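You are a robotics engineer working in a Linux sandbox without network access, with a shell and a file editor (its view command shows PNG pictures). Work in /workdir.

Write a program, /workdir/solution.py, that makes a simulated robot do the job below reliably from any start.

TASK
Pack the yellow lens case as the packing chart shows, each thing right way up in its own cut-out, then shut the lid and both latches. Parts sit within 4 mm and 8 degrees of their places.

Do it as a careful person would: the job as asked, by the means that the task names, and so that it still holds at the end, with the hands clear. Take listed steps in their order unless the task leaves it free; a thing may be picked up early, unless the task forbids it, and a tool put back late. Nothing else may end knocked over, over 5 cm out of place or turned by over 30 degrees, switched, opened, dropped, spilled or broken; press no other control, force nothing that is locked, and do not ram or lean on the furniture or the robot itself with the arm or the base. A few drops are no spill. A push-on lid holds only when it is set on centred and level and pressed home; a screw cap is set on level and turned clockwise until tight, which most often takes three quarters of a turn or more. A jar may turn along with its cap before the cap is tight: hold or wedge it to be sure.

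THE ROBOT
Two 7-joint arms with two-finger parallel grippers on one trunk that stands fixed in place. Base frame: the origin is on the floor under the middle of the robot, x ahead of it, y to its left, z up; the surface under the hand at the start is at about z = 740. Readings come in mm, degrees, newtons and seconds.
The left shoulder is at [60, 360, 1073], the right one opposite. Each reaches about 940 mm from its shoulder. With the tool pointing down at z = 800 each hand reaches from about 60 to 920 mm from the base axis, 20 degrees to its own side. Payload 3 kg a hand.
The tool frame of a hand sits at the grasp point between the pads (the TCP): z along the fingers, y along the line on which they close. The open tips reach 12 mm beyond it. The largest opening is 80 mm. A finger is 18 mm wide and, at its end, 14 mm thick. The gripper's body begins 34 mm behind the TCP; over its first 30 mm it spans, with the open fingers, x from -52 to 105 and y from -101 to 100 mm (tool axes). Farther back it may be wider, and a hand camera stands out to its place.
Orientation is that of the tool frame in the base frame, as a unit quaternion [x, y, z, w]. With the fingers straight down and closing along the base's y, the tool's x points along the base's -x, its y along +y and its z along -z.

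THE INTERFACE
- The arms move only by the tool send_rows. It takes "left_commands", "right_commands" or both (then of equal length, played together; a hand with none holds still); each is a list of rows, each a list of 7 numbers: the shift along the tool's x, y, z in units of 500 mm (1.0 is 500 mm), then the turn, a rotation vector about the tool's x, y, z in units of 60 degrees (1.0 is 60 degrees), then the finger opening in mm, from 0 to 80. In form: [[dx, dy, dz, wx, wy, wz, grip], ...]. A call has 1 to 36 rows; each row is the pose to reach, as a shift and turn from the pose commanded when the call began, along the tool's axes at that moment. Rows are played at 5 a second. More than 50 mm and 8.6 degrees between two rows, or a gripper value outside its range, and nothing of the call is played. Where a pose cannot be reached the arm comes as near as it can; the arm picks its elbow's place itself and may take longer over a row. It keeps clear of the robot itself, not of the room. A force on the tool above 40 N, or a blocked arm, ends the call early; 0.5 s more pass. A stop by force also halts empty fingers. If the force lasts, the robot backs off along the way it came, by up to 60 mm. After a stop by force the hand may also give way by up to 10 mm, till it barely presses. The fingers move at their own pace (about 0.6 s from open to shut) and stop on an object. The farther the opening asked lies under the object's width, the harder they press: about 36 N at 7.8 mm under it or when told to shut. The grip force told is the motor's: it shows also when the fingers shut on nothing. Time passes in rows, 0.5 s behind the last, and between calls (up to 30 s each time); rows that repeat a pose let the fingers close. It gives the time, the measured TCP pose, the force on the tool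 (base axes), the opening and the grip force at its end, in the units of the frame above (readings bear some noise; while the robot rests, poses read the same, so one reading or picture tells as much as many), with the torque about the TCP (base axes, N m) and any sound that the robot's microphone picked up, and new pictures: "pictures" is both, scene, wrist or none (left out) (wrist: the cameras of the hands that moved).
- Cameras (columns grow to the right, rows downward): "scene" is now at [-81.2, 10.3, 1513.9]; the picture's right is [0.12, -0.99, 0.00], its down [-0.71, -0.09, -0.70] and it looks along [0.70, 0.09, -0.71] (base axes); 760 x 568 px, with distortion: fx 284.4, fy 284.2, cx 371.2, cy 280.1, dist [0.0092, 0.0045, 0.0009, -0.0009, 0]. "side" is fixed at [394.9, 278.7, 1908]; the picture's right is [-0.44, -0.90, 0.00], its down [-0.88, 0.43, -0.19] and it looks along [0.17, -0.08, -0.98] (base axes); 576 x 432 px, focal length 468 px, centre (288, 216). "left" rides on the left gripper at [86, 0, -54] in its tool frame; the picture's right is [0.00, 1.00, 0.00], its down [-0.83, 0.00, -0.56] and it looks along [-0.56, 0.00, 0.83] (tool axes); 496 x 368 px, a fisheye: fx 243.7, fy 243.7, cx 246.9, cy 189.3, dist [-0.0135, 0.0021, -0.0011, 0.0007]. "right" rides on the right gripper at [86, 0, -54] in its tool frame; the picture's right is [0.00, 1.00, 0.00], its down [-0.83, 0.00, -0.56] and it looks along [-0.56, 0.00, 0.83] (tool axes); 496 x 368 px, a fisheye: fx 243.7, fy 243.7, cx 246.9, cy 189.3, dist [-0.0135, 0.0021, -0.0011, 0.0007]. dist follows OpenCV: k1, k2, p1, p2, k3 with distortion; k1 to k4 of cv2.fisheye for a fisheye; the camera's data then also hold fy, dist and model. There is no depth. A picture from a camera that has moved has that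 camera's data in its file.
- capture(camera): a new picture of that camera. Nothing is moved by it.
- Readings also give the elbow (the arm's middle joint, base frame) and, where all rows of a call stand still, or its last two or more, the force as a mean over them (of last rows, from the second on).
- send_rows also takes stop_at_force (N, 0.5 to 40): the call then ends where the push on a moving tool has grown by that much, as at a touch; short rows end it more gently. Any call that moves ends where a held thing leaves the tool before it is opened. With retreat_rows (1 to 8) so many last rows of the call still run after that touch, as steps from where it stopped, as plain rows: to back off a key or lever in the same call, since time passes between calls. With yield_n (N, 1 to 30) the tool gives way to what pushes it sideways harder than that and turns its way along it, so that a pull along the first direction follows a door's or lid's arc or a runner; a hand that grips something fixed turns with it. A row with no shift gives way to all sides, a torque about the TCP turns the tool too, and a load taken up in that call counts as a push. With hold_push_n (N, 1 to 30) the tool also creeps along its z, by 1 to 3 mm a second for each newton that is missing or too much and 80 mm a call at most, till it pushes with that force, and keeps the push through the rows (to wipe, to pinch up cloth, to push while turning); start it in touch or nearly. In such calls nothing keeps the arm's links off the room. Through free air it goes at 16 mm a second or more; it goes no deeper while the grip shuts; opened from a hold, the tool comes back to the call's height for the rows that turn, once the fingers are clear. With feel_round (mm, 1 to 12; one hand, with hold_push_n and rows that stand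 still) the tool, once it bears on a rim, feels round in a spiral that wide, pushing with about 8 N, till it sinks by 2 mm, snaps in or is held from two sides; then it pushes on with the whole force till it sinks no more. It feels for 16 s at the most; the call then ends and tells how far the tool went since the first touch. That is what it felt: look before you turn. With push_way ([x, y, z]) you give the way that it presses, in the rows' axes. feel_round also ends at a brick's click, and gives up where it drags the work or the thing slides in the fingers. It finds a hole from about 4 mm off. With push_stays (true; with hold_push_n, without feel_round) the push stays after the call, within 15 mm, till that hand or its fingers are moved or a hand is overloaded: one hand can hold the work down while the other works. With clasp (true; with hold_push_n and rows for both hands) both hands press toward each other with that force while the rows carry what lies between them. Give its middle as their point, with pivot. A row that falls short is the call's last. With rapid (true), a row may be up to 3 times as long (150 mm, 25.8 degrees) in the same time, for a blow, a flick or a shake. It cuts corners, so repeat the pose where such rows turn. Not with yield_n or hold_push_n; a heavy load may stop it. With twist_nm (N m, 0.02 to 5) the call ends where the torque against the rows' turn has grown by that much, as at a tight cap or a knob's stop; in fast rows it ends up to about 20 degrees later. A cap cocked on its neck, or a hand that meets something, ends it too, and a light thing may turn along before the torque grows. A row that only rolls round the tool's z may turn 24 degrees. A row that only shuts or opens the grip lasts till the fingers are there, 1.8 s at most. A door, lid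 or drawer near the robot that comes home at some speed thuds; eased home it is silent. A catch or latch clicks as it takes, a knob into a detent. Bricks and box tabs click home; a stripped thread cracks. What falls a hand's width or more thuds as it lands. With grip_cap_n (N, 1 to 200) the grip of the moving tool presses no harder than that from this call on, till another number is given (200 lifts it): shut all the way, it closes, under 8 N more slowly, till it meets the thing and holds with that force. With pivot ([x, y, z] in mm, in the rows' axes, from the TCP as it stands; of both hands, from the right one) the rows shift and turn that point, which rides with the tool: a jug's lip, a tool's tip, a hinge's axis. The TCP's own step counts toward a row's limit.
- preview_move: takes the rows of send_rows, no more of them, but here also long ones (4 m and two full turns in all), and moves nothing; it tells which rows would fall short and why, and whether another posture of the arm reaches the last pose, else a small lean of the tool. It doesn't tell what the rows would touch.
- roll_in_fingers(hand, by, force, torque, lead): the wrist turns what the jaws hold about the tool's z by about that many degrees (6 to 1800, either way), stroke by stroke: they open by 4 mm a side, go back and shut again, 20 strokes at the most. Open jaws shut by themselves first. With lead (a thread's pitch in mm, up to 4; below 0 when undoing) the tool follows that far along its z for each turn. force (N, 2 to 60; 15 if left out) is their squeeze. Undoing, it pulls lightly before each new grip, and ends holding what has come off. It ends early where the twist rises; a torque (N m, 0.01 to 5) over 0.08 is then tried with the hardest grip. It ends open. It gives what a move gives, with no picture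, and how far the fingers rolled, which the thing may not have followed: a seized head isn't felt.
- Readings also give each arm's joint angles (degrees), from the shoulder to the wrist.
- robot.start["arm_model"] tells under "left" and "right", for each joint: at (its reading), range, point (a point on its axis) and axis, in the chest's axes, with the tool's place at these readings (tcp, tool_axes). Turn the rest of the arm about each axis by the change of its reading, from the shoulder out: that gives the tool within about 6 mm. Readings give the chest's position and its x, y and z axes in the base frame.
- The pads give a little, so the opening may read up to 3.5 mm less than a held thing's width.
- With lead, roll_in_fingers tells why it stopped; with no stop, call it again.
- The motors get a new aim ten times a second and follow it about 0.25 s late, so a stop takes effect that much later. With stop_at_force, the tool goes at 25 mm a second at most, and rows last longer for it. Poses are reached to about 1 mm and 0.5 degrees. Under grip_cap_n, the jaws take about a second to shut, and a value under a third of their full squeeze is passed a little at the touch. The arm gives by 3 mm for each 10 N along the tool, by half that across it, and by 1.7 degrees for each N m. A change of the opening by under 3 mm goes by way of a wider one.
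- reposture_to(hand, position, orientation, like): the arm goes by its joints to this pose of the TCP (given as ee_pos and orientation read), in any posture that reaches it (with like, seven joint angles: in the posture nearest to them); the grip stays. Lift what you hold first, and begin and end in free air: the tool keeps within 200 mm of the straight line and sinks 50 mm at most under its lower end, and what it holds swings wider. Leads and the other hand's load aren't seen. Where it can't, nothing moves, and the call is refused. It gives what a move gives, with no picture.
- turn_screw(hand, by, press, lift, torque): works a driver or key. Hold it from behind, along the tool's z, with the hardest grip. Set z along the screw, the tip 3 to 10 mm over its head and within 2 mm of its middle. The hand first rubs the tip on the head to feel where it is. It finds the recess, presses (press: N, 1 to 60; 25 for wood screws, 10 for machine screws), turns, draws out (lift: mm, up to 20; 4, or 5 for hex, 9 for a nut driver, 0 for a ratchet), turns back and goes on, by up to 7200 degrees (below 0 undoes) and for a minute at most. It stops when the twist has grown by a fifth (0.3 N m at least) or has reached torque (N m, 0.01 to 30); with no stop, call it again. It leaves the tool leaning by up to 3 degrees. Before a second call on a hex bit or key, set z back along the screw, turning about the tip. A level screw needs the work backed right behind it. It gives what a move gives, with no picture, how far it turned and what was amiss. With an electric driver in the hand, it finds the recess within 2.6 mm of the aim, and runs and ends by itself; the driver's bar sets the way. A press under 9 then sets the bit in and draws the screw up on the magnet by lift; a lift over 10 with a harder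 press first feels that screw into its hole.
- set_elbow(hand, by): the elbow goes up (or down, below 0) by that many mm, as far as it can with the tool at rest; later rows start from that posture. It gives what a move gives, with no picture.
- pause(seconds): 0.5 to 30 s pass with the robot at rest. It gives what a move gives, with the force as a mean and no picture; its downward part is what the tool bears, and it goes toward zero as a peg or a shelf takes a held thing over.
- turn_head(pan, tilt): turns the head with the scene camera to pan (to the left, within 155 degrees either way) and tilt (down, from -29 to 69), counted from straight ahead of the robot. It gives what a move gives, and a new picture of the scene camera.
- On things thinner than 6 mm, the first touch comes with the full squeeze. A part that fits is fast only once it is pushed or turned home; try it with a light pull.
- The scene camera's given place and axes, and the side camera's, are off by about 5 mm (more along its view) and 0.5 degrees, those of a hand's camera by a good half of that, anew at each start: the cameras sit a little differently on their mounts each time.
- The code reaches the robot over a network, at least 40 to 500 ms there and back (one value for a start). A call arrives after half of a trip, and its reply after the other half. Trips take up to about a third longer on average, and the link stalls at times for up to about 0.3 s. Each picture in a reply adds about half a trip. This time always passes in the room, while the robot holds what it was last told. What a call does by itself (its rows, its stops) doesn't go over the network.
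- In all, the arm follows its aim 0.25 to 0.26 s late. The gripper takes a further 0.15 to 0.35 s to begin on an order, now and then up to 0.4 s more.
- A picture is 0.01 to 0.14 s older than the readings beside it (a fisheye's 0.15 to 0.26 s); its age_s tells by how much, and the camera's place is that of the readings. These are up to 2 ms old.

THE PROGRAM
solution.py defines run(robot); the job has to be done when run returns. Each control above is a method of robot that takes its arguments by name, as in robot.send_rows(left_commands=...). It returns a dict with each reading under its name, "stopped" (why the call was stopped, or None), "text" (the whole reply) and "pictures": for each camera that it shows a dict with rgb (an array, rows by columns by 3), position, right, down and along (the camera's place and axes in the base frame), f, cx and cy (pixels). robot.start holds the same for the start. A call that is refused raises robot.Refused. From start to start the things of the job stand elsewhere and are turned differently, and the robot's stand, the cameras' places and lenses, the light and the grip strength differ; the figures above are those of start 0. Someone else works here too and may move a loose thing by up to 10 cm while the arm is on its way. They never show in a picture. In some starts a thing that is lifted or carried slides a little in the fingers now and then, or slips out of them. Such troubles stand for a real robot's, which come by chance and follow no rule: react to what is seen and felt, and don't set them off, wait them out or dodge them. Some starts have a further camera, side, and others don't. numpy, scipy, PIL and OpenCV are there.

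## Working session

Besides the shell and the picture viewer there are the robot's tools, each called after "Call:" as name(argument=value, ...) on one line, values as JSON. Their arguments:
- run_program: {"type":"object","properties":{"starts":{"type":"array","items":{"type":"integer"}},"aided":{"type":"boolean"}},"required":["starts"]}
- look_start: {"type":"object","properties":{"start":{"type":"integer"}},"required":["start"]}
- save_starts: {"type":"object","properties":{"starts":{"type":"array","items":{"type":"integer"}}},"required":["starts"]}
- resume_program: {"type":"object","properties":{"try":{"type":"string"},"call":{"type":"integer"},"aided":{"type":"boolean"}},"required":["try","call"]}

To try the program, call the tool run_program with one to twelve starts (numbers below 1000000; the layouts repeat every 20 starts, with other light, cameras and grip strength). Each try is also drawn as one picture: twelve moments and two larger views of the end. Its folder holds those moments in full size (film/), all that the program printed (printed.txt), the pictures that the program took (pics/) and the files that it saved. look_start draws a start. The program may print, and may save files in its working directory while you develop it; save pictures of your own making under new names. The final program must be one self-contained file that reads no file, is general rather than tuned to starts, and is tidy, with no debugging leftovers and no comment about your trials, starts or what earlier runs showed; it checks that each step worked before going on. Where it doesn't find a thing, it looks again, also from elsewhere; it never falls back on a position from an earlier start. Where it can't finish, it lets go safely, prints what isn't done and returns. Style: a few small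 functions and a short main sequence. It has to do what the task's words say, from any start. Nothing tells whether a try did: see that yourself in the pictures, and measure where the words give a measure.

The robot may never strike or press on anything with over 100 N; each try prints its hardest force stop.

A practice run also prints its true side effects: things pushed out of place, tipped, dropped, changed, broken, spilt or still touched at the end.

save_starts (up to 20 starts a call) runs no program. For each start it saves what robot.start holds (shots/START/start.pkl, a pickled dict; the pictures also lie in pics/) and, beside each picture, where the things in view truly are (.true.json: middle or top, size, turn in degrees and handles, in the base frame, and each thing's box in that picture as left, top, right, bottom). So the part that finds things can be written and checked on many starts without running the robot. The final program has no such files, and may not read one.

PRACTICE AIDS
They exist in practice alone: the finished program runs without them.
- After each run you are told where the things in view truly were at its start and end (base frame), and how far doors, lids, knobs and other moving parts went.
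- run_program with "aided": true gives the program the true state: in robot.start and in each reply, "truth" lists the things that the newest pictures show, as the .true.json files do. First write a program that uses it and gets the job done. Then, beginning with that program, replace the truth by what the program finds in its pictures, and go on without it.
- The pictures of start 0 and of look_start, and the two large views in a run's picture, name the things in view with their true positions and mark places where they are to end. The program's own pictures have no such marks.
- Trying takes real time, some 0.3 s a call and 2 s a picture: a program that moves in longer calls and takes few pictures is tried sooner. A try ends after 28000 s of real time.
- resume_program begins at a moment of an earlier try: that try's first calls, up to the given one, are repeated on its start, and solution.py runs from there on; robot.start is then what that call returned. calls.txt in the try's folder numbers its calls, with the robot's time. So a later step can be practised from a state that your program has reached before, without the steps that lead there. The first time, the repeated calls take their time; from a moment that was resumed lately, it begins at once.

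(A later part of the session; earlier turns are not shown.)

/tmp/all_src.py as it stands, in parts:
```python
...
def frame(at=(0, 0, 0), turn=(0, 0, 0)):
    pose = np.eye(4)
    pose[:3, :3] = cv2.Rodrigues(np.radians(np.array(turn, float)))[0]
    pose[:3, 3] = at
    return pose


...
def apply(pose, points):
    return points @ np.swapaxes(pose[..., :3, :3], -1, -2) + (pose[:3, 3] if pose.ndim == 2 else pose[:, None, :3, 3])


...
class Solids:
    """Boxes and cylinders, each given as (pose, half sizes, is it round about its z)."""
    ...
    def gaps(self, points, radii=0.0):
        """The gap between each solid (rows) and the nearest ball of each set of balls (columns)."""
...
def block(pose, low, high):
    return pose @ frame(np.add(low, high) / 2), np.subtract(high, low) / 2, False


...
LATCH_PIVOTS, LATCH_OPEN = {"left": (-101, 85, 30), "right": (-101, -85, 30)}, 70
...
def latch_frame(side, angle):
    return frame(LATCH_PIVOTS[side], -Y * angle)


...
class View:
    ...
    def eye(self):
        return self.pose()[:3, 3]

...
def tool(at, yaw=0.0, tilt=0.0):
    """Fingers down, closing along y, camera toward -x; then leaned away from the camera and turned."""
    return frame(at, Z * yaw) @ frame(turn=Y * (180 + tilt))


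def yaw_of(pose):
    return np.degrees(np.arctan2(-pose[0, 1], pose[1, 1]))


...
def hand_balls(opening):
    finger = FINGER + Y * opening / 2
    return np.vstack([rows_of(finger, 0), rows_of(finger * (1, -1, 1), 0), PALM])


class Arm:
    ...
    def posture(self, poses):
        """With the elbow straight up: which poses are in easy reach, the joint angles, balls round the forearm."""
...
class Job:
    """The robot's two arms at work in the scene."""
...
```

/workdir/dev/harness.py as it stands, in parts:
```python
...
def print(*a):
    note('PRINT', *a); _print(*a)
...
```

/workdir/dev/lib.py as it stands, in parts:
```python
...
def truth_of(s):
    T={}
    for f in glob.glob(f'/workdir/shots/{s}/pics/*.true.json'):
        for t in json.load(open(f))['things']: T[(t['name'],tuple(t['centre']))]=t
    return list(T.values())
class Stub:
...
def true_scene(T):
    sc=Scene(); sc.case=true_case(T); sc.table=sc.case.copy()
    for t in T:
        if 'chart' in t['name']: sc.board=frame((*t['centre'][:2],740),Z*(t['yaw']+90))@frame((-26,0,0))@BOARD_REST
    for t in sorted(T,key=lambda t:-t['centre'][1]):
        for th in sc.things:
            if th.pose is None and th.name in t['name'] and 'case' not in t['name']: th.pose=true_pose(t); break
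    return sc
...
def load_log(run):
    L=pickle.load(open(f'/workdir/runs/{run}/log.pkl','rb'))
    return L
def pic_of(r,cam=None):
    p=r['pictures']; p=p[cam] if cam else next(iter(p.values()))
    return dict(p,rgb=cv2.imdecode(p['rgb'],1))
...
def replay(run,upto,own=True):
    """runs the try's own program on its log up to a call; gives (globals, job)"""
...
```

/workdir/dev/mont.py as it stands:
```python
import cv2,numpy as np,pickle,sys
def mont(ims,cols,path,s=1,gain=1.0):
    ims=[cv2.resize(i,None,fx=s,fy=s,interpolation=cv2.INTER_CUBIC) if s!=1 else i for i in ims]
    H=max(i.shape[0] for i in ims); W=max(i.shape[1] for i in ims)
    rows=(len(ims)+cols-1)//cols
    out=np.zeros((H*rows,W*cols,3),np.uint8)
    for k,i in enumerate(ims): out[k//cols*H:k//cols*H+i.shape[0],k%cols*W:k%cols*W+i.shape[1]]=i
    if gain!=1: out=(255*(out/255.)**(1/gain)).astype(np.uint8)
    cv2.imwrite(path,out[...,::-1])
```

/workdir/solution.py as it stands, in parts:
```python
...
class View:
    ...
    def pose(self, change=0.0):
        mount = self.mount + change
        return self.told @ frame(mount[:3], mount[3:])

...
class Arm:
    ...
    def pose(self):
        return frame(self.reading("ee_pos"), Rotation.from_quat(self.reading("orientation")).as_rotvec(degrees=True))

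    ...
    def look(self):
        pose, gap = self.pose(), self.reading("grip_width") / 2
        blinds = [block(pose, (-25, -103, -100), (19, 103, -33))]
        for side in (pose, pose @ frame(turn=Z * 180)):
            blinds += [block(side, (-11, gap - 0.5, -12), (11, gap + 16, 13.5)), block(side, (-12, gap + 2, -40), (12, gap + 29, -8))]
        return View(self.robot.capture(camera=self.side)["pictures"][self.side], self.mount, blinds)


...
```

```bash
cd /workdir; cat src/7_plan.py src/8_steps.py
```

```text
# ---------------------------------------------------------------------------------- planning

HOVER = 112


@dataclass
class Way:
    """The tool's poses from a thing's place up into free air, and the fingers' opening there."""
    cost: float
    keys: list
    opening: float


@dataclass
class Plan:
    cost: float
    arm: Arm
    width: float
    pick: Way
    place: Way


def grasps(thing):
    """Ways to hold a thing, as (cost, width, the tool's pose in the thing's frame), plainest first."""
    length, width, height = thing.shape.size
    sides = [(0, 0, width, length)] + ([] if thing.shape.round or length > 70 else [(length / 6, 90, length, width)])
    found = []
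    for (cost, yaw, across, along), tilt, level, shift in itertools.product(
            sides, (0, 10, -10, 20, -20, 30, -30, 45, 60), {thing.hold, max(14, min(thing.hold, height / 2 + 8))}, (0, -0.5, 0.5, -1, 1)):
        shift *= 0 if thing.shape.round else max(0, along / 2 - 10)
        grasp = frame(turn=Z * yaw) @ tool((shift, 0, level - height / 2), 0, tilt)
        palm = apply(grasp, PALM[:, :3])[None]
        if Solids(thing.shape.solids(np.eye(4))).gaps(palm, PALM[:, 3]).min() > 0:
            found.append((cost + abs(tilt) / 5 + (thing.hold - level) / 2 + abs(shift) / 2, across, grasp))
    return sorted({(g[0], g[2].round(3).tobytes()): g for g in found}.values(), key=lambda g: g[0])


def best_way(scene, arm, thing, poses, costs, held, openings, solids):
    """The best of these poses for the tool to take or leave the thing at, with a free way up from it."""
    best, load = None, apply(held, thing.shape.surface)
    easy, joints, _ = arm.posture(poses)
    poses, costs = poses[easy], (costs + np.abs(joints[:, 6] + 20) / 50 + np.abs(joints[:, 4]) / 30 + np.maximum(22 - joints[:, 5], 0) / 4)[easy]
    for extra, opening in enumerate(openings if easy.any() else ()):
        gaps = solids.gaps(*arm.balls(poses, opening)).min(0)
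        totals = costs + 3 * extra + 8 / (1 + np.maximum(gaps, 0) / 2)
        options = [(totals[k] + abs(slide) / 8, k, slide) for k in np.flatnonzero(gaps > 0.5) for slide in (0, 45, -45)]
        for cost, k, slide in sorted(options)[:30]:
            if best and cost >= best.cost:
                break
            keys = [poses[k], shifted(poses[k], 3 * Z + slide * np.cross(poses[k, :3, 1], Z))][:2 if slide else 1]
            keys.append(shifted(keys[-1], Z * (scene.case[2, 3] + HOVER - apply(keys[-1], load)[:, 2].min())))
            path = arm.line(keys, 12)
            load_gaps = np.maximum(solids.gaps(apply(path, load)), -5)
            if (arm.posture(path)[0].all() and solids.gaps(*arm.balls(path, opening)).min() > 0.5
                    and (load_gaps > np.minimum(load_gaps[:, :1] - 0.5, 2)).all()):
                best = Way(cost, keys, opening)
    return best


def way_down(scene, arm, thing, goals, held, width, solids):
    """Where to let go of the held thing: at one of the goals, or as little above as the fingers allow."""
    poses = (np.array(goals)[:, None] @ thing.shape.spins @ inverse(held)).reshape(-1, 4, 4)
    drops = np.repeat((0, 4, 9, 13), len(poses))
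    poses = np.tile(poses, (4, 1, 1))
    poses[:, 2, 3] += drops
    return best_way(scene, arm, thing, poses, drops / 2, held, [min(80, width + 6)], solids)


def plan_move(scene, arms, thing, goals, limit=60, like=None):
    """The best arm and grasp to take the thing from where it is to one of the goals, if possible one like a given pose."""
    best, solids = None, scene.obstacles(thing)
    for cost, width, grasp in grasps(thing):
        poses = thing.pose @ thing.shape.spins @ grasp
        poses = poses[np.abs(poses[:, 2, 1]) < 0.12]
        costs = 6 * (1 + poses[:, 2, 2]) + (0 if like is None else 3 * (np.abs(poses - like)[:, :3, :3].max((1, 2)) > 0.12))
        for arm in arms:
            across = max(0, -arm.sign * (thing.pose - scene.table)[1, 3])
            base = cost + across / 15
            if not len(poses) or across > 200 or base >= limit:
                continue
            openings = [min(80, width + 22), min(80, width + 10)]
            pick = best_way(scene, arm, thing, poses, costs, inverse(grasp), openings, solids)
            place = pick and way_down(scene, arm, thing, goals, inverse(grasp), width, solids)
            if place and base + pick.cost + place.cost < limit:
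                limit = base + pick.cost + place.cost
                best = Plan(limit, arm, width, pick, place)
    return best


def free_places(scene, arms, thing):
    """A few free places on the table from which the thing can go straight into its cut-out."""
    spots = apply(scene.table, grid((-140, -400, 0), (60, 400), 40))
    room = scene.obstacles(thing).gaps((spots + 55 * Z)[:, None] + np.array([0 * Z, -30 * Z]), 0)
    room = np.delete(room, -3 - len(scene.holder), 0).min(0)
    costs = np.linalg.norm(spots - (thing.pose + scene.case)[:3, 3] / 2, axis=1) / 4 - np.minimum(room, 130)
    places, stood = [], thing.pose
    for spot in spots[np.argsort(costs)[:12]]:
        for pose in scattered(frame(Z * thing.shape.size[2] / 2), [spot], [0] if thing.shape.round else (0, 45, 90, 135)):
            thing.pose = pose
            plan = plan_move(scene, arms, thing, [scene.seat(thing)], 25)
            places += [pose] if plan else []
        if len(places) >= 4:
            break
    thing.pose = stood
    return places


def route(scene, arm, goal, solids):
    """Key poses of a free way to the goal: straight, over the top or round the front."""
    def via(pose, height, front):
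        raised = scene.at_height(pose, max(height, scene.height(pose)))
        return raised, shifted(raised, X * min(0, front - (pose - scene.case)[0, 3]))

    def fault(keys):
        path = arm.line(keys, 25)
        gaps = solids.gaps(*arm.balls(path, arm.opening))
        if arm.load is not None:
            gaps = np.minimum(gaps, solids.gaps(apply(path, arm.load)))
        return (np.minimum(gaps[:, [0, -1]].min(1), 25) - 2 - gaps.min(1)).clip(0).max() + (~arm.posture(path)[0]).sum() / 2

    ways = [[arm.aim, *via(arm.aim, height, front), *via(goal, height, front)[::-1], goal]
            for height in (0, 230, 340) for front in (1e3, 0, -110)]
    ways = [[key for key, last in zip(keys, [None] + keys) if last is None or not np.allclose(key, last)] for keys in ways]
    keys = min(ways, key=lambda keys: 30 * fault(keys) + len(arm.line(keys, 25, 90)) + 3 * len(keys))
    if fault(keys) > 15:
        raise Trouble(f"no free way for the {arm.side} arm")
    return keys[1:] or [goal]


# ------------------------------------------------------------------------------------- steps

# Tool poses of the left hand for pictures, as (place, yaw, tilt) in the case's frame; the right one's are mirrored.
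CASE_VIEWS = (((-40, 20, 200), 0, 10), ((-40, 30, 190), -110, 25), ((-50, 0, 200), 45, -5))
TABLE_VIEWS = (((-20, 320, 310), 0, 15), ((160, 220, 320), -120, 0))
MORE_VIEWS = (((-90, 60, 260), 0, 25), ((110, 400, 320), -60, 20), ((260, 130, 330), -90, 15), ((-110, 330, 220), 30, 20))


class Job:
    """The robot's two arms at work in the scene."""

    def __init__(self, robot):
        self.robot, self.scene = robot, Scene()
        self.arms = [Arm(robot, "left"), Arm(robot, "right")]
        self.busy, self.latched = set(self.arms), set()

    def other(self, arm):
        return self.arms[arm is self.arms[0]]

    def park(self, arm):
        if arm in self.busy:
            rest = tool((arm.shoulder[0] + 360, self.scene.table[1, 3] + arm.sign * 420, self.scene.table[2, 3] + 330))
            arm.swing(route(self.scene, arm, rest, self.scene.obstacles()))
            self.busy.discard(arm)

    def travel(self, arm, goal, but=None):
        if not self.scene.holder:
            self.park(self.other(arm))
        self.busy.add(arm)
        arm.swing(route(self.scene, arm, goal, self.scene.obstacles(but)))

    def look_from(self, arm, view):
        """A picture from this view, or from as near to it as the arm comes."""
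        (x, y, z), yaw, tilt = view
        pose = self.scene.case @ tool((x, arm.sign * y, z), arm.sign * yaw, tilt)
        outward = unit((pose[:3, 3] - arm.shoulder) * (1, 1, 0))
        poses = np.array([shifted(pose, outward * by) for by in sorted(range(-200, 201, 20), key=abs)])
        self.travel(arm, poses[arm.posture(poses)[0].argmax()])
        return arm.look()


def find_case(job):
    """Finds the case roughly, then from close by, which also corrects the hand cameras' mounts."""
    scene = job.scene
    views = [View(picture, np.zeros(6)) for picture in job.robot.start["pictures"].values()]
    pans = [0, 25, -25]
    while not scene.find_case(views):
        if not pans:
            raise Trouble("the case is not to be seen")
        views = [View(job.robot.turn_head(pan=pans.pop(0), tilt=50)["pictures"]["scene"], np.zeros(6))]
    scene.table, views = scene.case, []
    for arm in job.arms:
        arm.move(scene.at_height(arm.aim, max(340, scene.height(arm.aim))))
    for arm in job.arms:
        views += [job.look_from(arm, view) for view in CASE_VIEWS]
    scene.find_case(views)
    scene.case, quality = follow(CASE, scene.case, views, slack=(10, 10, 0.2, 1e-3, 1e-3, 5), reaches=(8, 4, 2, 1, 1), calibrate=True)
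    scene.table = scene.case
    note("case", quality, scene.case[:3, 3], turn_of(scene.case), [arm.mount for arm in job.arms])
    if quality < 0.5:
        raise Trouble("the case does not show clearly")
    return views


def survey(job, views):
    """Looks over the table, from more and more places, till the chart and all loose things are found."""
    scene = job.scene
    for group in (TABLE_VIEWS, MORE_VIEWS[:2], MORE_VIEWS[2:]):
        for arm in sorted(job.arms, key=lambda arm: arm not in job.busy):
            views = views + [job.look_from(arm, view) for view in group]
        if scene.board is None:
            scene.find_board(views)
        if scene.find_missing(views) and scene.board is not None:
            return
    missing = [thing.name for thing in scene.loose() if thing.pose is None]
    raise Trouble("not found: " + ", ".join(missing or ["the chart"]))


def close_in(scene, arm, thing, path):
    """Follows the path toward a thing and makes sure that it is still there."""
    touched = arm.send(path, stop_at_force=4)
    pose, quality = follow(thing.shape, thing.pose, [arm.look()], scene.solids(thing), (4, 4, 1e-3, 1e-3, 1e-3, 5), reaches=(4, 2, 1))
    note("near", thing.name, quality, (pose - thing.pose)[:3, 3], bool(touched))
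    if touched or quality < 0.35 or distance(pose, thing.pose) > 5:
        thing.pose = None
        raise Trouble(f"the {thing.name} is not where it was")
    thing.pose = pose


def take(job, thing, plan, goals):
    """Grips the thing and lifts it. Gives the plan as it was followed and the thing's pose in the tool's frame."""
    scene, arm = job.scene, plan.arm
    job.travel(arm, plan.pick.keys[-1])
    scene.follow_things(arm.look())
    plan = scene.all_known() and plan_move(scene, [arm], thing, goals, plan.cost + 15, plan.pick.keys[0])
    if not plan:
        raise Trouble(f"things have moved near the {thing.name}")
    keys, grasp = plan.pick.keys, inverse(thing.pose) @ plan.pick.keys[0]
    if angle_between(arm.aim, keys[-1]) > 8 or distance(arm.aim, keys[-1]) > 8:
        job.travel(arm, keys[-1])
    arm.opening, arm.retreat = plan.pick.opening, keys[1:]
    path = arm.line([arm.aim, *keys[::-1]], 4, 2)[1:]
    close_in(scene, arm, thing, path[:-10])
    close_in(scene, arm, thing, thing.pose @ grasp @ inverse(keys[0]) @ path[-10:])
    arm.settle(thing.pose @ grasp, 1.5)
    width = arm.grip(0, grip_cap_n=30)
    note("width", width, plan.width)
    held, pose, thing.pose = inverse(grasp), thing.pose, None
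    if not plan.width - 7 < width < plan.width + 3:
        raise Trouble(f"the fingers did not close on the {thing.name}")
    held[[0, 2], 3] = (inverse(arm.pose()) @ pose)[[0, 2], 3]
    arm.load = apply(held, thing.shape.surface)
    arm.move(*keys[1:], step=20)
    arm.retreat = []
    return plan, held


def in_hand(scene, arm, thing, held, width):
    """Looks at the held thing, which may have slid along the pads or turned on them, and at the case."""
    view, hand = arm.look(), arm.pose()
    if arm.reading("grip_width") < width - 8:
        raise Trouble(f"the {thing.name} has slipped out")
    pose, quality = follow(thing.shape, hand @ held, [view], (), (8, 0.5, 8, 1, 15, 1), axes=hand[:3, :3])
    note("held", thing.name, quality, (inverse(hand) @ pose - held)[:3, 3], turn_of(inverse(hand) @ pose @ inverse(held)))
    if quality > 0.4 and (distance(pose, hand @ held) > 2.5 or angle_between(pose, hand @ held) > 2.5):
        held = inverse(hand) @ pose
    scene.follow_case([view], extra=thing.shape.solids(hand @ held, 2))
    return held


def put(job, thing, plan, held, places=None):
    """Carries the held thing to its cut-out or to one of the places, lowers it till it rests and lets go."""
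    scene, arm, keys = job.scene, plan.arm, plan.place.keys
    brim = 0 if places else FOAM
    job.travel(arm, keys[-1])

    def foot(pose):
        return apply(pose @ held, thing.shape.surface)[:, 2].min() - scene.case[2, 3]

    enough, arm.retreat = 4 if places else min(foot(keys[0]) + 3, FOAM - 2), keys[-1:]
    for _ in range(3):
        arm.feel(*keys[-2:0:-1], shifted(keys[0], Z * (brim + 10 - foot(keys[0]))))
        held = in_hand(scene, arm, thing, held, plan.width)
        options = (np.array(places or [scene.seat(thing)])[:, None] @ thing.shape.spins @ inverse(held)).reshape(-1, 4, 4)
        goal = min(options, key=lambda pose: distance(pose, arm.aim) + angle_between(pose, arm.aim))
        above = shifted(goal, Z * (brim + 4 - foot(goal)))
        arm.move(above)
        arm.settle(above)
        arm.feel(shifted(arm.aim, (goal - above)[:3, 3] - Z), force=4)
        note("in", foot(arm.pose()), foot(goal), enough, bool(arm.reply["stopped"]))
        if not places and foot(arm.pose()) > enough:
            arm.send([arm.aim] * 2, hold_push_n=6, feel_round=4, push_way=(-arm.aim[2, :3]).tolist())
            note("felt", foot(arm.pose()), (arm.pose() - goal)[:2, 3])
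        if foot(arm.pose()) < enough:
            break
    else:
        raise Trouble(f"the {thing.name} does not go in")
    arm.grip(plan.place.opening)
    arm.load, thing.pose = None, goal @ held
    arm.move(*[shifted(arm.aim, (key - keys[0])[:3, 3]) for key in keys[1:]], step=20)
    arm.retreat = []


def is_seated(scene, thing, views):
    seat = scene.seat(thing)
    pose, quality = follow(thing.shape, seat, views, scene.solids(thing), (2, 2, 6, 2, 2, 3), reaches=(6, 3, 1))
    note("seated", thing.name, quality, (pose - seat)[:3, 3], turn_of(inverse(seat) @ pose))
    return quality > 0.45 and distance(pose, seat) < 7 and angle_between(pose, seat) < 7


def pack(job, thing, plan):
    put(job, thing, *take(job, thing, plan, [job.scene.seat(thing)]))
    view = plan.arm.look()
    job.scene.follow_case([view])
    thing.packed, thing.pose = is_seated(job.scene, thing, [view]), None


def restand(job, thing, plan, places):
    put(job, thing, *take(job, thing, plan, places), places)


def arc(job, arms, spot, angles, tilts, opening):
    """An arm and its poses for leading a spot, given in the case's frame for each angle, along its arc."""
    for tilt, arm in itertools.product(tilts, arms):
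        poses = np.array([job.scene.case @ tool(spot(angle), 0, tilt) for angle in angles])
        if arm.posture(np.array([*poses, poses[0] @ frame(-40 * Z), poses[-1] @ frame(-40 * Z)]))[0].all():
            return arm, poses
    raise Trouble("out of reach")


def pinch(job, arm, pose, width):
    arm.opening = min(80, width + 24)
    job.travel(arm, pose @ frame(-40 * Z))
    arm.retreat = [arm.aim]
    if arm.feel(pose):
        raise Trouble("the hand touched something")
    arm.settle(pose, 1.2)
    if abs(arm.grip(0, grip_cap_n=15) - width) > 5:
        raise Trouble("the fingers missed")


def let_go(arm, opening):
    arm.grip(opening)
    arm.move(arm.aim @ frame(-40 * Z), step=15)
    arm.retreat = []


def tab_at(angle):
    return apply(lid_frame(angle), TAB)


def lead(arm, poses):
    """Follows an arc from wherever the aim stands at its first pose."""
    stop = arm.send([shifted(pose, (arm.aim - poses[0])[:3, 3]) for pose in [*poses[1:], poses[-1]]])
    note("lead", stop, arm.reading("ft_force"), arm.reading("grip_width"))
    if stop:
        raise Trouble(stop)


def fetch_from_behind_lid(job, thing, goals):
    """One hand holds the lid ajar while the other one brings the thing out. Tells whether there is a way."""
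    scene = job.scene
    worker = job.arms[int((thing.pose - scene.case)[1, 3] < 0)]
    for angle, limit in ((40, 15), (26, 20), (14, 60)):
        holder, poses = arc(job, [job.other(worker)], tab_at, range(LID_OPEN, angle - 1, -2), (-40, -30, -50), 80)
        scene.lid, scene.holder = angle, holder.solids(poses[-1])
        plan = plan_move(scene, [worker], thing, goals, limit)
        scene.lid, scene.holder = LID_OPEN, []
        if plan:
            break
    else:
        return False
    pinch(job, holder, poses[0], 60)
    lead(holder, poses)
    scene.lid, scene.holder = angle, holder.solids(poses[-1])
    try:
        restand(job, thing, plan, goals)
    finally:
        back_off(job, worker)
        job.park(worker)
        lead(holder, poses[::-1])
        scene.lid, scene.holder = LID_OPEN, []
        let_go(holder, 80)
    return True


def pack_next(job):
    """Packs the first thing that can go straight in; else brings one to a place from which it can."""
    scene = job.scene
    for limit in (30, 50):
        for thing in scene.loose():
            plan = plan_move(scene, job.arms, thing, [scene.seat(thing)], limit)
            if plan:
                note("plan", thing.name, plan)
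                return pack(job, thing, plan)
    for thing in scene.loose():
        goals = free_places(scene, job.arms, thing)
        plan = goals and plan_move(scene, job.arms, thing, goals)
        if plan:
            note("restand", thing.name, plan)
            return restand(job, thing, plan, goals)
        if goals and fetch_from_behind_lid(job, thing, goals):
            return None
    raise Trouble("no way to take: " + ", ".join(thing.name for thing in scene.loose()))


def back_off(job, arm):
    """Ends a step that went wrong."""
    if arm.retreat or arm.load is not None:
        if arm.opening == 0:
            arm.grip(min(80, arm.reading("grip_width") + 12))
        arm.load = None
        if arm.retreat:
            arm.send(arm.line([arm.aim, *arm.retreat], 15)[1:])
        arm.retreat = []


def pack_all(job):
    scene, troubles = job.scene, 0
    while scene.loose():
        try:
            if not scene.all_known():
                views = [arm.look() for arm in job.busy]
                if not scene.find_missing(views):
                    survey(job, views)
            pack_next(job)
        except Trouble as trouble:
            print(f"Trying again: {trouble}.")
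            troubles += 1
            for arm in job.arms:
                back_off(job, arm)
            if troubles > 4:
                raise


def shut_lid(job):
    scene = job.scene
    arms = sorted(job.arms, key=lambda arm: arm not in job.busy)
    arm, poses = arc(job, arms, tab_at, [*range(LID_OPEN, 5, -2), *range(5, -1, -1)], (-30, -40), 80)
    pinch(job, arm, poses[0], 60)
    lead(arm, poses)
    scene.lid = 0
    let_go(arm, 80)
    view = job.look_from(arm, ((-130, 0, 230), 0, 10))
    pose, quality = follow(SHUT_CASE, scene.case @ frame(Z * LID_TOP / 2), [view], slack=(10, 10, 1e-3, 1e-3, 1e-3, 5))
    note("shut", quality, (pose - scene.case)[:3, 3], turn_of(pose))


def shut_latch(job, side):
    scene = job.scene
    arms = sorted(job.arms, key=lambda arm: arm.side != side)
    arm, poses = arc(job, arms, lambda angle: apply(latch_frame(side, angle), np.array([-6, 0, 52])),
                     range(LATCH_OPEN, 1, -4), (-10, 0, -20, 15), 56)
    arm.heard = ""
    pinch(job, arm, poses[0], 32)
    arm.look()
    lead(arm, poses)
    arm.look()
    let_go(arm, 44)
    arm.look()
    note("latch", side, "click" in arm.heard)


def run(robot):
    job = Job(robot)
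    try:
        survey(job, find_case(job))
        pack_all(job)
        shut_lid(job)
        for side in LATCH_PIVOTS:
            shut_latch(job, side)
    except (Trouble, robot.Refused) as trouble:
        print(f"Not done: {trouble}.")
    for arm in job.arms:
        back_off(job, arm)
        job.park(arm)
```

```bash
cd /workdir; cat dev/lib.py dev/harness.py dev/build.py dev/xlib.py dev/sum.py; ls dev runs; nproc
```

```text
import glob,pickle,json,sys,time
sys.path.insert(0,'/workdir/dev')
from mont import mont
src=''.join(open(f).read() for f in sorted(glob.glob('/workdir/src/[0-9]_*.py')))
open('/tmp/all_src.py','w').write(src)
exec(compile(src,'/tmp/all_src.py','exec'))
def note(*a): print(*[('%.2f'%x if isinstance(x,float) else x) for x in a])
np.set_printoptions(precision=2,suppress=True,linewidth=170)
LUT=np.zeros((257,3),np.uint8)
for k,c in {PALE:(200,200,200),DARK:(30,30,30),RED:(255,0,0),ORANGE:(255,128,0),YELLOW:(255,255,0),GREEN:(0,200,0),TEAL:(0,220,220),BLUE:(0,0,255),PURPLE:(200,0,255)}.items(): LUT[k]=c
def draw(view,items,s=3,gain=.7):
    im=cv2.resize((255*np.clip(view.image/1.25,0,1)**gain).astype(np.uint8),None,fx=s,fy=s,interpolation=cv2.INTER_CUBIC)
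    for shape,pose,*rest in items:
        sol=rest[0] if rest else ()
        P,T,C=outline(shape,apply(inverse(pose),view.eye())); px,sh=view.shows(apply(pose,P),sol)
        for p in px[sh]: cv2.circle(im,tuple(np.rint((p+.5)*s-.5).astype(int)),1,(0,255,0),-1)
        for p in match_edges(shape,pose,view,sol,1.5)[1]: cv2.circle(im,tuple(np.rint((p+.5)*s-.5).astype(int)),1,(255,0,255),-1)
    return im
SH={c[0]:c[1] for c in CHART}; SH['orange battery']=BATTERY
def true_pose(t): return frame(t['centre'],Z*(t['yaw']+(90 if 'batt' in t['name'] else 0)))
def true_case(T):
    t=[t for t in T if t['name']=='yellow lens case'][0]; p=frame(t['centre'],Z*(t['yaw']+90))@frame((5.4,.2,-32)); return p
import os
sys.path.insert(0,'/workdir')
def truth_of(s):
    T={}
    for f in glob.glob(f'/workdir/shots/{s}/pics/*.true.json'):
        for t in json.load(open(f))['things']: T[(t['name'],tuple(t['centre']))]=t
    return list(T.values())
class Stub:
    def __init__(s,start): s.start=start
def true_scene(T):
    sc=Scene(); sc.case=true_case(T); sc.table=sc.case.copy()
    for t in T:
        if 'chart' in t['name']: sc.board=frame((*t['centre'][:2],740),Z*(t['yaw']+90))@frame((-26,0,0))@BOARD_REST
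    for t in sorted(T,key=lambda t:-t['centre'][1]):
        for th in sc.things:
            if th.pose is None and th.name in t['name'] and 'case' not in t['name']: th.pose=true_pose(t); break
    return sc
def say(sc,plan):
    if not plan: return 'NONE'
    f=lambda w:'y%d t%d o%d n%d c%.0f'%(yaw_of(w.keys[0]),np.degrees(np.arctan2(w.keys[0][2,0],-w.keys[0][2,2])),w.opening,len(w.keys),w.cost)
    return '%s w%d pick[%s] place[%s z%.0f]'%(plan.arm.side,plan.width,f(plan.pick),f(plan.place),sc.height(plan.place.keys[0]))
def load_log(run):
    L=pickle.load(open(f'/workdir/runs/{run}/log.pkl','rb'))
    return L
def pic_of(r,cam=None):
    p=r['pictures']; p=p[cam] if cam else next(iter(p.values()))
    return dict(p,rgb=cv2.imdecode(p['rgb'],1))
class Replay:
    class Refused(Exception): pass
    def __init__(s,L):
        s.L=L; s.i=0; s.start=dict(L[0][2],pictures={k:pic_of(L[0][2],k) for k in L[0][2]['pictures']})
def view_at(L,i,mounts):
    n,kw,r=L[i]; side=kw['camera']
    rb=Stub(L[0][2]); rb.capture=lambda camera:{'pictures':{camera:pic_of(r,camera)}}
    arm=Arm(rb,side); arm.mount=mounts[side]
    j=i
    while f'{side}_ee_pos' not in L[j][2]: j-=1
    arm.reply=L[j][2]; v=arm.look(); v.arm=arm; v.i=i; v.truth=r.get('truth'); return v
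def captures(L): return [i for i,(n,kw,r) in enumerate(L) if n=='capture']
def calibrated(L):
    m={'left':np.zeros(6),'right':np.zeros(6)}
    vs=[view_at(L,i,m) for i in captures(L)[:6]]
    T=[t for v in vs for t in v.truth]
    case,q=follow(CASE,true_case(T),vs,slack=(10,10,2,1e-3,1e-3,5),reaches=(8,4,2,1,1),calibrate=True)
    return m,case
def all_truth(L,upto):
    T={}
    for n,kw,r in L[:upto+1]:
        for t in r.get('truth') or []: T[(t['name'],t['centre'][1]>0 if 'batt' in t['name'] else 0)]=t
    return list(T.values())
def crop(view,im,pt,s=3,r=90):
    c=np.rint(view.pixels(pt)*s).astype(int); im=cv2.copyMakeBorder(im,r,r,r,r,0)
    c=np.clip(c,0,np.array(im.shape[1::-1])-2*r-1)
    return im[c[1]:c[1]+2*r,c[0]:c[0]+2*r]
def save(name,rows):
    w=max(sum(i.shape[1] for i in r) for r in rows)
    R=[np.hstack(r) for r in rows if len(r)]
    cv2.imwrite(name,np.vstack([cv2.copyMakeBorder(r,0,0,0,w-r.shape[1],0) for r in R])[...,::-1])
def replay(run,upto,own=True):
    """runs the try's own program on its log up to a call; gives (globals, job)"""
    import types
    L=load_log(run); src=open(f'/workdir/runs/{run}/solution.py').read().split('# ---- development harness')[0] if own else open('/tmp/all_src.py').read()
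    mod=types.ModuleType('sol'); sys.modules['sol']=mod; G=mod.__dict__; exec(compile(src,'sol','exec'),G); G['note']=lambda *a:None
    class Stop(BaseException): pass
    class R(Replay):
        def __getattr__(s,name):
            def call(**kw):
                s.i+=1
                if s.i>upto or s.i>=len(L): raise Stop()
                n,k,r=L[s.i]; assert n==name,(s.i,n,name)
                return dict(r,pictures={c:pic_of(r,c) for c in r.get('pictures') or {}})
            return call
    jobs=[]; J=G['Job']
    G['Job']=lambda robot:(jobs.append(J(robot)),jobs[-1])[1]
    try: G['run'](R(L))
    except Stop: pass
    return G,jobs[0]


# ---- development harness
import pickle, traceback, time as _time
np.set_printoptions(precision=1, suppress=True, linewidth=170)
_LOG, _NOTES, _CLOCK = [], [], [0, 0.0]
def _fmt(a):
    if isinstance(a, (float, np.floating)): return '%.2f' % a
    if isinstance(a, Plan):
        f = lambda w: 'y%d t%d o%d n%d c%.0f' % (yaw_of(w.keys[0]), np.degrees(np.arctan2(w.keys[0][2, 0], -w.keys[0][2, 2])), w.opening, len(w.keys), w.cost)
        return "c%.0f %s w%d pick[%s] place[%s]" % (a.cost, a.arm.side, a.width, f(a.pick), f(a.place))
    return str(a)
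def note(*a):
    _NOTES.append('#%d %.0fs ' % tuple(_CLOCK) + ' '.join(map(_fmt, a)))
def _pack(r):
    r = dict(r)
    if r.get('pictures'):
        r['pictures'] = {k: dict(p, rgb=cv2.imencode('.png', p['rgb'])[1]) for k, p in r['pictures'].items()}
    return r
class _Spy:
    def __init__(s, robot):
        s._r, s.start, s.Refused = robot, robot.start, robot.Refused
        _LOG.append(('start', {}, _pack(robot.start)))
    def __getattr__(s, name):
        def call(**kw):
            r = getattr(s._r, name)(**kw)
            _LOG.append((name, kw, _pack(r))); _CLOCK[0] += 1; _CLOCK[1] = r.get('clock', _CLOCK[1])
            for l in r.get('text', '').split('\n'):
                if 'heard' in l: note(l)
            if r.get('stopped') and 'as much as was asked' not in r['stopped'] and 'it sank and' not in r['stopped']: note('STOP', r['stopped'][:200])
            return r
        return call
_run = run
_print = print
def print(*a):
    note('PRINT', *a); _print(*a)
def run(robot):
    t = _time.process_time()
    try:
        _run(_Spy(robot))
    except Exception:
        print(traceback.format_exc()[-900:])
    note('cpu', _time.process_time() - t)
    pickle.dump(_LOG, open('log.pkl', 'wb')); open('notes.txt', 'w').write('\n'.join(_NOTES) + '\n')
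"""build.py dev|final [extra.py]: writes /workdir/solution.py"""
import glob,re,sys
src=''.join(open(f).read() for f in sorted(glob.glob('/workdir/src/[0-9]_*.py')))
if sys.argv[1]=='dev':
    src+=''.join(open(f).read() for f in sys.argv[2:])+open('/workdir/dev/harness.py').read()
else:
    src=re.sub(r'(?m)^ *note\(.*\n','',src)
open('/workdir/solution.py','w').write(src)
compile(src,'solution.py','exec'); print(src.count('\n'),'lines')

def mk(robot, side):
    robot.start.setdefault('arm_model', {'left': {'point': [[60., 360., 0.]]}, 'right': {'point': [[60., -360., 0.]]}})
    robot.start.setdefault('chest position', [0, 0, 1073.]); robot.start.setdefault('chest axes', np.eye(3).tolist())
    return Arm(robot, side)
def tr(arm, *names):
    return [(t['centre'], t.get('tilt')) for t in arm.reply.get('truth') or [] if t['name'] in names]
"""sum.py RUNPREFIX: unusual notes of each try"""
import glob,re,sys,numpy as np
for d in sorted(glob.glob('/workdir/runs/'+sys.argv[1]+'*')):
    out=[]; Q={}
    try: lines=open(d+'/notes.txt').read().split('\n')
    except OSError: print(d,'no notes'); continue
    for l in lines:
        m=re.match(r'(#\d+) \d+s (\w+) ?(.*)',l)
        if not m: continue
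        n,k,rest=m.groups(); rest=re.sub(r' +',' ',rest).replace('[ ','[').replace(' ]',']')
        num=[float(x) for x in re.findall(r'-?\d+\.\d*',rest)]
        odd=k not in('find','follow','plan','near','width','held','case','in','seated','felt','lead')
        if k in('near','held','seated','case','find'): Q.setdefault(k,[]).append(num[0] if num else 0)
        if k=='near': odd=num[0]<.45 or np.hypot(*num[1:3])>3 or 'True' in rest
        if k=='held': odd=num[0]<.5 or np.linalg.norm(num[1:4])>2.5 or np.linalg.norm(num[4:7])>2.5
        if k=='seated': odd=num[0]<.55 or np.linalg.norm(num[1:4])>5 or np.linalg.norm(num[4:7])>4
        if k=='case': odd='array' not in rest and (num[0]<.6 or np.linalg.norm(num[1:4])>1.5)
        if k=='find': odd=num[0]<.55
        if k=='follow': odd=num[2]<.5
        if k=='lead': odd='None' not in rest
        if odd: out.append(f'{n} {k} {rest[:130]}')
    print('==',d.split('/')[-1],{k:min(v) for k,v in Q.items()},'felt',sum(' felt ' in l for l in lines)); print('; '.join(out)[:int(sys.argv[2]) if len(sys.argv)>2 else 1500])
dev:
ba.npy
ba.py
base.py
build.py
calls.py
cam.py
e1.py
e2.py
e3.py
e4.py
harness.py
lib.py
m6.npy
mont.py
sum.py
track.py
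x1.py
x2.py
x3.py
xlib.py

runs:
002_start12
003_start6
004_start6
005_start6
006_start6
007_start21
007_start26
008_start26
009_start21
009_start26
010_start26
011_start19
011_start21
011_start26
011_start32
012_start19
012_start21
012_start23
012_start28
012_start30
012_start32
013_start30
014_start30
2
```

```bash
cd /workdir; cat > dev/state.py <<'EOF'
"""state.py RUN call: writes /tmp/state.py, an extra file whose resumed(robot) gives the Job as it was at that call"""
import sys; sys.path.insert(0,'/workdir/dev')
from lib import *
G,job=replay(sys.argv[1],int(sys.argv[2])); sc=job.scene
L=load_log(sys.argv[1]); st=L[0][2]
l=lambda p:None if p is None else np.round(p,6).tolist()
S=dict(start={k:st[k] for k in('arm_model','chest position','chest axes')},case=l(sc.case),table=l(sc.table),board=l(sc.board),lid=sc.lid,
  things=[(l(t.pose),bool(t.packed)) for t in sc.things],mounts=[l(a.mount) for a in job.arms],busy=[a in job.busy for a in job.arms])
open('/tmp/state.py','w').write('''

_S = %r
def resumed(robot):
    for k, v in _S['start'].items(): robot.start.setdefault(k, v)
    job = Job(robot); sc = job.scene; A = lambda p: None if p is None else np.array(p)
    sc.case, sc.table, sc.board, sc.lid = A(_S['case']), A(_S['table']), A(_S['board']), _S['lid']
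    for t, (p, k) in zip(sc.things, _S['things']): t.pose, t.packed = A(p), k
    for a, m in zip(job.arms, _S['mounts']): a.mount[:] = m
    job.busy = {a for a, b in zip(job.arms, _S['busy']) if b}
    return job
'''%json.loads(json.dumps(S,default=lambda a:np.asarray(a).tolist())))
print([(t.name,bool(t.packed),t.pose is not None) for t in sc.things],S['busy'])
EOF
for r in 21 32 23 28; do tail -n 4 runs/012_start$r/notes.txt | cut -c1-150; tail -n 3 runs/012_start$r/calls.txt | cut -c1-150; done
```

```text
#241 504s case 0.83 [ 0.1 -0.2  0. ] [ 0.  -0.   0.1]
#241 504s seated flash unit 0.90 [ 0.8  1.1 -0.8] [0.4 0.  0.1]
#241 504s PRINT Not done: out of reach.
#244 510s cpu 30.52
242 505.9 s reposture_to
243 507.5 s reposture_to
244 509.5 s reposture_to
#238 394s case 0.82 [1.4 1.5 0. ] [-0.  -0.   0.3]
#238 394s seated flash unit 0.76 [ 0.5  0.8 -0.2] [0.4 0.7 0.1]
#238 394s PRINT Not done: out of reach.
#241 399s cpu 30.27
239 395.4 s reposture_to
240 396.7 s reposture_to
241 398.9 s reposture_to
#296 554s case 0.70 [0.3 0.6 0. ] [-0.   0.   0.8]
#296 554s seated wide lens 0.66 [ 0.8 -0.2 -0.4] [0.2 0.9 0. ]
#296 554s PRINT Not done: out of reach.
#299 560s cpu 38.85
297 556.0 s reposture_to
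298 558.3 s reposture_to
299 559.7 s reposture_to
#262 490s case 0.77 [ 0.5 -0.5  0. ] [-0.  -0.   0.4]
#262 490s seated card holder 0.93 [ 0.2  0.7 -1. ] [-0.3  0.1  0.7]
#262 490s PRINT Not done: out of reach.
#264 494s cpu 35.00
262 490.3 s capture
263 492.1 s reposture_to
264 494.4 s reposture_to
```

```bash
cd /workdir; cat > /tmp/t20.py <<'EOF'
import sys; sys.path.insert(0,'/workdir/dev')
from lib import *
for s in range(20):
    st=pickle.load(open(f'/workdir/shots/{s}/start.pkl','rb')); sc=true_scene(truth_of(s)); job=Job(Stub(st)); job.scene=sc
    out=[]
    def ok(arm,spot,angles,tilt):
        poses=np.array([sc.case@tool(spot(a),0,tilt) for a in angles])
        return arm.posture(np.array([*poses, poses[0] @ frame(-40 * Z), poses[-1] @ frame(-40 * Z)]))[0].all()
    for arm in job.arms:
        out.append(arm.side[0]+' lid'+str([t for t in range(-40,11,10) if ok(arm,tab_at,range(100,-1,-5),t)])+' ajar'+str([t for t in range(-40,11,10) if ok(arm,tab_at,range(100,13,-2),t)])+' latch'+str([t for t in range(-30,21,10) if ok(arm,lambda a:apply(latch_frame(arm.side,a),np.array([-6,0,52])),range(70,0,-4),t)]))
    print(s,sc.case[:2,3].round(),round(yaw_of(sc.case)),' '.join(out).replace(', ',','))
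EOF
python3 /tmp/t20.py
```

```text
0 [662.  98.] 0 l lid[-20,-10] ajar[-20,-10] latch[0,10,20] r lid[] ajar[] latch[-20,-10,0,10,20]
1 [562. -52.] 0 l lid[-20,-10] ajar[-20,-10] latch[-10,0,10,20] r lid[-10,0,10] ajar[-20,-10,0,10] latch[0,10,20]
2 [512. -52.] 0 l lid[-20,-10,0] ajar[-20,-10,0] latch[0,10,20] r lid[-10,0,10] ajar[-20,-10,0,10] latch[10,20]
3 [512.  98.] 0 l lid[0,10] ajar[-20,-10,0,10] latch[10,20] r lid[-20,-10,0] ajar[-20,-10,0] latch[-10,0,10,20]
4 [512. -52.] 0 l lid[-20,-10,0] ajar[-20,-10,0] latch[0,10,20] r lid[-10,0,10] ajar[-20,-10,0,10] latch[10,20]
5 [562.  98.] 0 l lid[-10,0,10] ajar[-20,-10,0,10] latch[10,20] r lid[-20,-10] ajar[-30,-20,-10] latch[-10,0,10,20]
6 [562.  48.] 0 l lid[-10,0,10] ajar[-20,-10,0,10] latch[0,10,20] r lid[-20,-10] ajar[-20,-10] latch[0,10,20]
7 [662.  -2.] 0 l lid[-20] ajar[-30,-20] latch[-10,0,10,20] r lid[-20] ajar[-30,-20] latch[-10,0,10,20]
8 [612.  -2.] 0 l lid[-20,-10] ajar[-30,-20,-10] latch[0,10,20] r lid[-20,-10] ajar[-30,-20,-10] latch[0,10,20]
9 [662.  48.] 0 l lid[-20] ajar[-30,-20] latch[0,10,20] r lid[-30] ajar[-30] latch[-10,0,10,20]
10 [662.  98.] 0 l lid[-20,-10] ajar[-20,-10] latch[0,10,20] r lid[] ajar[] latch[-20,-10,0,10,20]
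11 [562. -52.] 0 l lid[-20,-10] ajar[-20,-10] latch[0,10,20] r lid[-10,0,10] ajar[-20,-10,0,10] latch[0,10,20]
12 [462.  98.] 0 l lid[0,10] ajar[-20,-10,0,10] latch[10,20] r lid[-20,-10,0,10] ajar[-20,-10,0,10] latch[-10,0,10,20]
13 [612.  48.] 0 l lid[-20,-10] ajar[-20,-10] latch[0,10,20] r lid[-20] ajar[-30,-20] latch[-10,0,10,20]
14 [462.  48.] 0 l lid[-10,0,10] ajar[-20,-10,0,10] latch[10,20] r lid[-10,0,10] ajar[-20,-10,0,10] latch[0,10,20]
15 [612. -52.] 0 l lid[-20] ajar[-30,-20] latch[-10,0,10,20] r lid[-20,-10,0] ajar[-20,-10,0] latch[0,10,20]
16 [512.  48.] 0 l lid[-10,0,10] ajar[-20,-10,0,10] latch[10,20] r lid[-20,-10,0,10] ajar[-20,-10,0,10] latch[0,10,20]
17 [462.  98.] 0 l lid[0,10] ajar[-20,-10,0,10] latch[10,20] r lid[-20,-10,0,10] ajar[-20,-10,0,10] latch[-10,0,10,20]
18 [562. 148.] 0 l lid[0,10] ajar[-20,-10,0,10] latch[10,20] r lid[-20] ajar[-30,-20] latch[-10,0,10,20]
19 [612.  48.] 0 l lid[-20,-10] ajar[-20,-10] latch[0,10,20] r lid[-20] ajar[-30,-20] latch[-10,0,10,20]
```

```bash
cd /workdir; cat > /tmp/t20.py <<'EOF'
import sys; sys.path.insert(0,'/workdir/dev')
from lib import *
st=pickle.load(open(f'/workdir/shots/0/start.pkl','rb')); job=Job(Stub(st))
def ok(case,arm,spot,angles,t):
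    poses=np.array([case@tool(spot(a),0,k) for a,k in zip(angles,np.linspace(*t,len(angles)))])
    return arm.posture(np.array([*poses, poses[0] @ frame(-40 * Z), poses[-1] @ frame(-40 * Z)]))[0].all()
for x in (412,462,512,562,612,662,712):
  row=[]
  for y in (-100,-50,0,50,100,150):
    case=frame((x,y,740)); o=''
    for arm in job.arms:
        o+=next((str(k) for k,t in enumerate([(-20,0),(-20,10),(-10,10),(-30,0),(-30,-10),(-40,-10)]) if ok(case,arm,tab_at,range(100,-1,-5),t)),'-')
    for side in LATCH_PIVOTS:
        o+='/'
        for arm in job.arms:
            o+=next((str(k) for k,t in enumerate([(-20,-10),(-10,-10),(-10,0),(0,0)]) if ok(case,arm,lambda a:apply(latch_frame(side,a),np.array([-6,0,52])),range(70,0,-4),t)),'-')
    row.append(o)
  print(x,'  '.join(row))
sol=Solids([block(np.eye(4),(-95,-140,0),(95,140,108)),block(np.eye(4),(-116, -30, 74), (-95, 30, 86))])
for t in [(-20,-10),(-10,-10),(-10,0),(0,0),(-15,-5)]:
    A=range(70,0,-4); poses=np.array([tool(apply(latch_frame('left',a),np.array([-6,0,52])),0,k) for a,k in zip(A,np.linspace(*t,len(A)))])
    h=hand_balls(32); print(t,sol.gaps(apply(poses,h[:,:3]),h[:,3]).min(0).round())
a=job.arms[0]; print(a.posture(np.array([tool((310,130,782),0,-10),tool((310,130,782),0,-10)@frame(-40*Z)]))[1]); print(st['arm_model']['left']['range'])
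EOF
python3 /tmp/t20.py
```

```text
412 00/3-/1-  00/-1/1-  00/-1/1-  00/-1/1-  00/-1/-3  10/-1/-1
462 00/13/1-  00/31/1-  00/-1/1-  00/-1/13  00/-1/31  00/-0/-1
512 00/11/0-  00/31/0-  00/31/13  00/-0/13  00/-0/11  00/-0/31
562 00/11/0-  00/31/03  00/30/03  00/30/13  00/-0/11  00/-0/30
612 30/01/03  00/10/03  00/30/03  00/30/01  03/30/10  05/30/30
662 50/00/03  30/10/03  00/10/01  03/30/01  05/30/00  0-/30/10
712 -0/00/03  -3/00/01  55/10/01  3-/10/00  0-/30/00  0-/30/00
(-20, -10) [19. 18. 16. 14. 13. 12. 11. 12. 13. 15. 16. 16. 17. 16. 13. 10.  6.  3.]
(-10, -10) [ 9.  8.  7.  6.  4.  3.  4.  6.  9. 11. 12. 14. 15. 16. 13. 10.  6.  3.]
(-10, 0) [ 9.  8.  6.  4.  2. -0.  0.  3.  5.  6.  8. 10. 11. 12.  9.  6.  5.  5.]
(0, 0) [ 1. -0. -1. -3. -4. -6. -5. -2.  0.  3.  5.  7.  9. 10.  8.  6.  4.  5.]
(-15, -5) [14. 13. 11.  9.  7.  6.  6.  7.  9. 11. 11. 13. 14. 15. 12.  9.  7.  4.]
[[  36.96   19.56    0.    143.08 -141.98   11.08 -182.3 ]
 [  31.54    5.74    0.    157.88  -93.33    9.4   124.46]]
[[-164.0, 164.0], [-99.0, 99.0], [-164.0, 164.0], [6.0, 174.0], [-164.0, 164.0], [-33.0, 179.0], [-209.0, 119.0]]
```

```bash
cd /workdir; cp -r src /tmp/src_v12; cat /tmp/t8.py; cat > /tmp/t21.py <<'EOF'
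# in-hand fits against the truth
import sys,re; sys.path.insert(0,'/workdir/dev')
from lib import *
import types
for run in sys.argv[1:]:
    L=load_log(run); src=open(f'/workdir/runs/{run}/solution.py').read().split('# ---- development harness')[0]
    src=src.replace('    view, hand = arm.look(), arm.pose()\n','    view, hand = arm.look(), arm.pose()\n    REC.append((thing.name,view.picture,view.mount.copy(),view.blinds,hand,held.copy(),CUR[0]))\n')
    mod=types.ModuleType('sol'); sys.modules['sol']=mod; G=mod.__dict__; exec(compile(src,'sol','exec'),G); G['note']=lambda *a:None; G['REC']=[]; G['CUR']=[0]; G['print']=lambda *a:None
    class Stop(BaseException): pass
    class R(Replay):
        def __getattr__(s,name):
            def call(**kw):
                s.i+=1
                if s.i>=len(L): raise Stop()
                n,k,r=L[s.i]; assert n==name; G['CUR'][0]=(s.i,r.get('truth'))
                return dict(r,pictures={c:pic_of(r,c) for c in r.get('pictures') or {}})
            return call
    try: G['run'](R(L))
    except Stop: pass
    pickle.dump(G['REC'],open(f'/tmp/held_{run}.pkl','wb')); print(run,len(G['REC']))
EOF
(python3 /tmp/t21.py 012_start19 012_start21 012_start23 &  python3 /tmp/t21.py 012_start28 012_start30 012_start32; wait)
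```

```text
exec(open('/workdir/dev/lib.py').read())
d=pickle.load(open('/workdir/shots/0/start.pkl','rb'))
arms=[Arm(Stub(d),h) for h in ('left','right')]
for a in arms: print(a.shoulder,a.posture(a.pose()[None]),a.pose()[:3,3],a.reading('joint angles'))
for s in map(int,sys.argv[1:]):
    sc=true_scene(truth_of(s)); print('==',s,sc.case[:2,3],sc.board is not None)
    for th in sc.things:
        if th.pose is None: print('  ',th.name,'unknown'); th.packed=True; continue
        t=time.time(); p=plan_move(sc,arms,th,[sc.seat(th)]); print('  ',th.name,(th.pose-sc.case)[:2,3],say(sc,p),'%.1fs'%(time.time()-t)); th.packed=True
012_start28 11
012_start30 2
012_start32 10
012_start19 6
012_start21 10
012_start23 11
```

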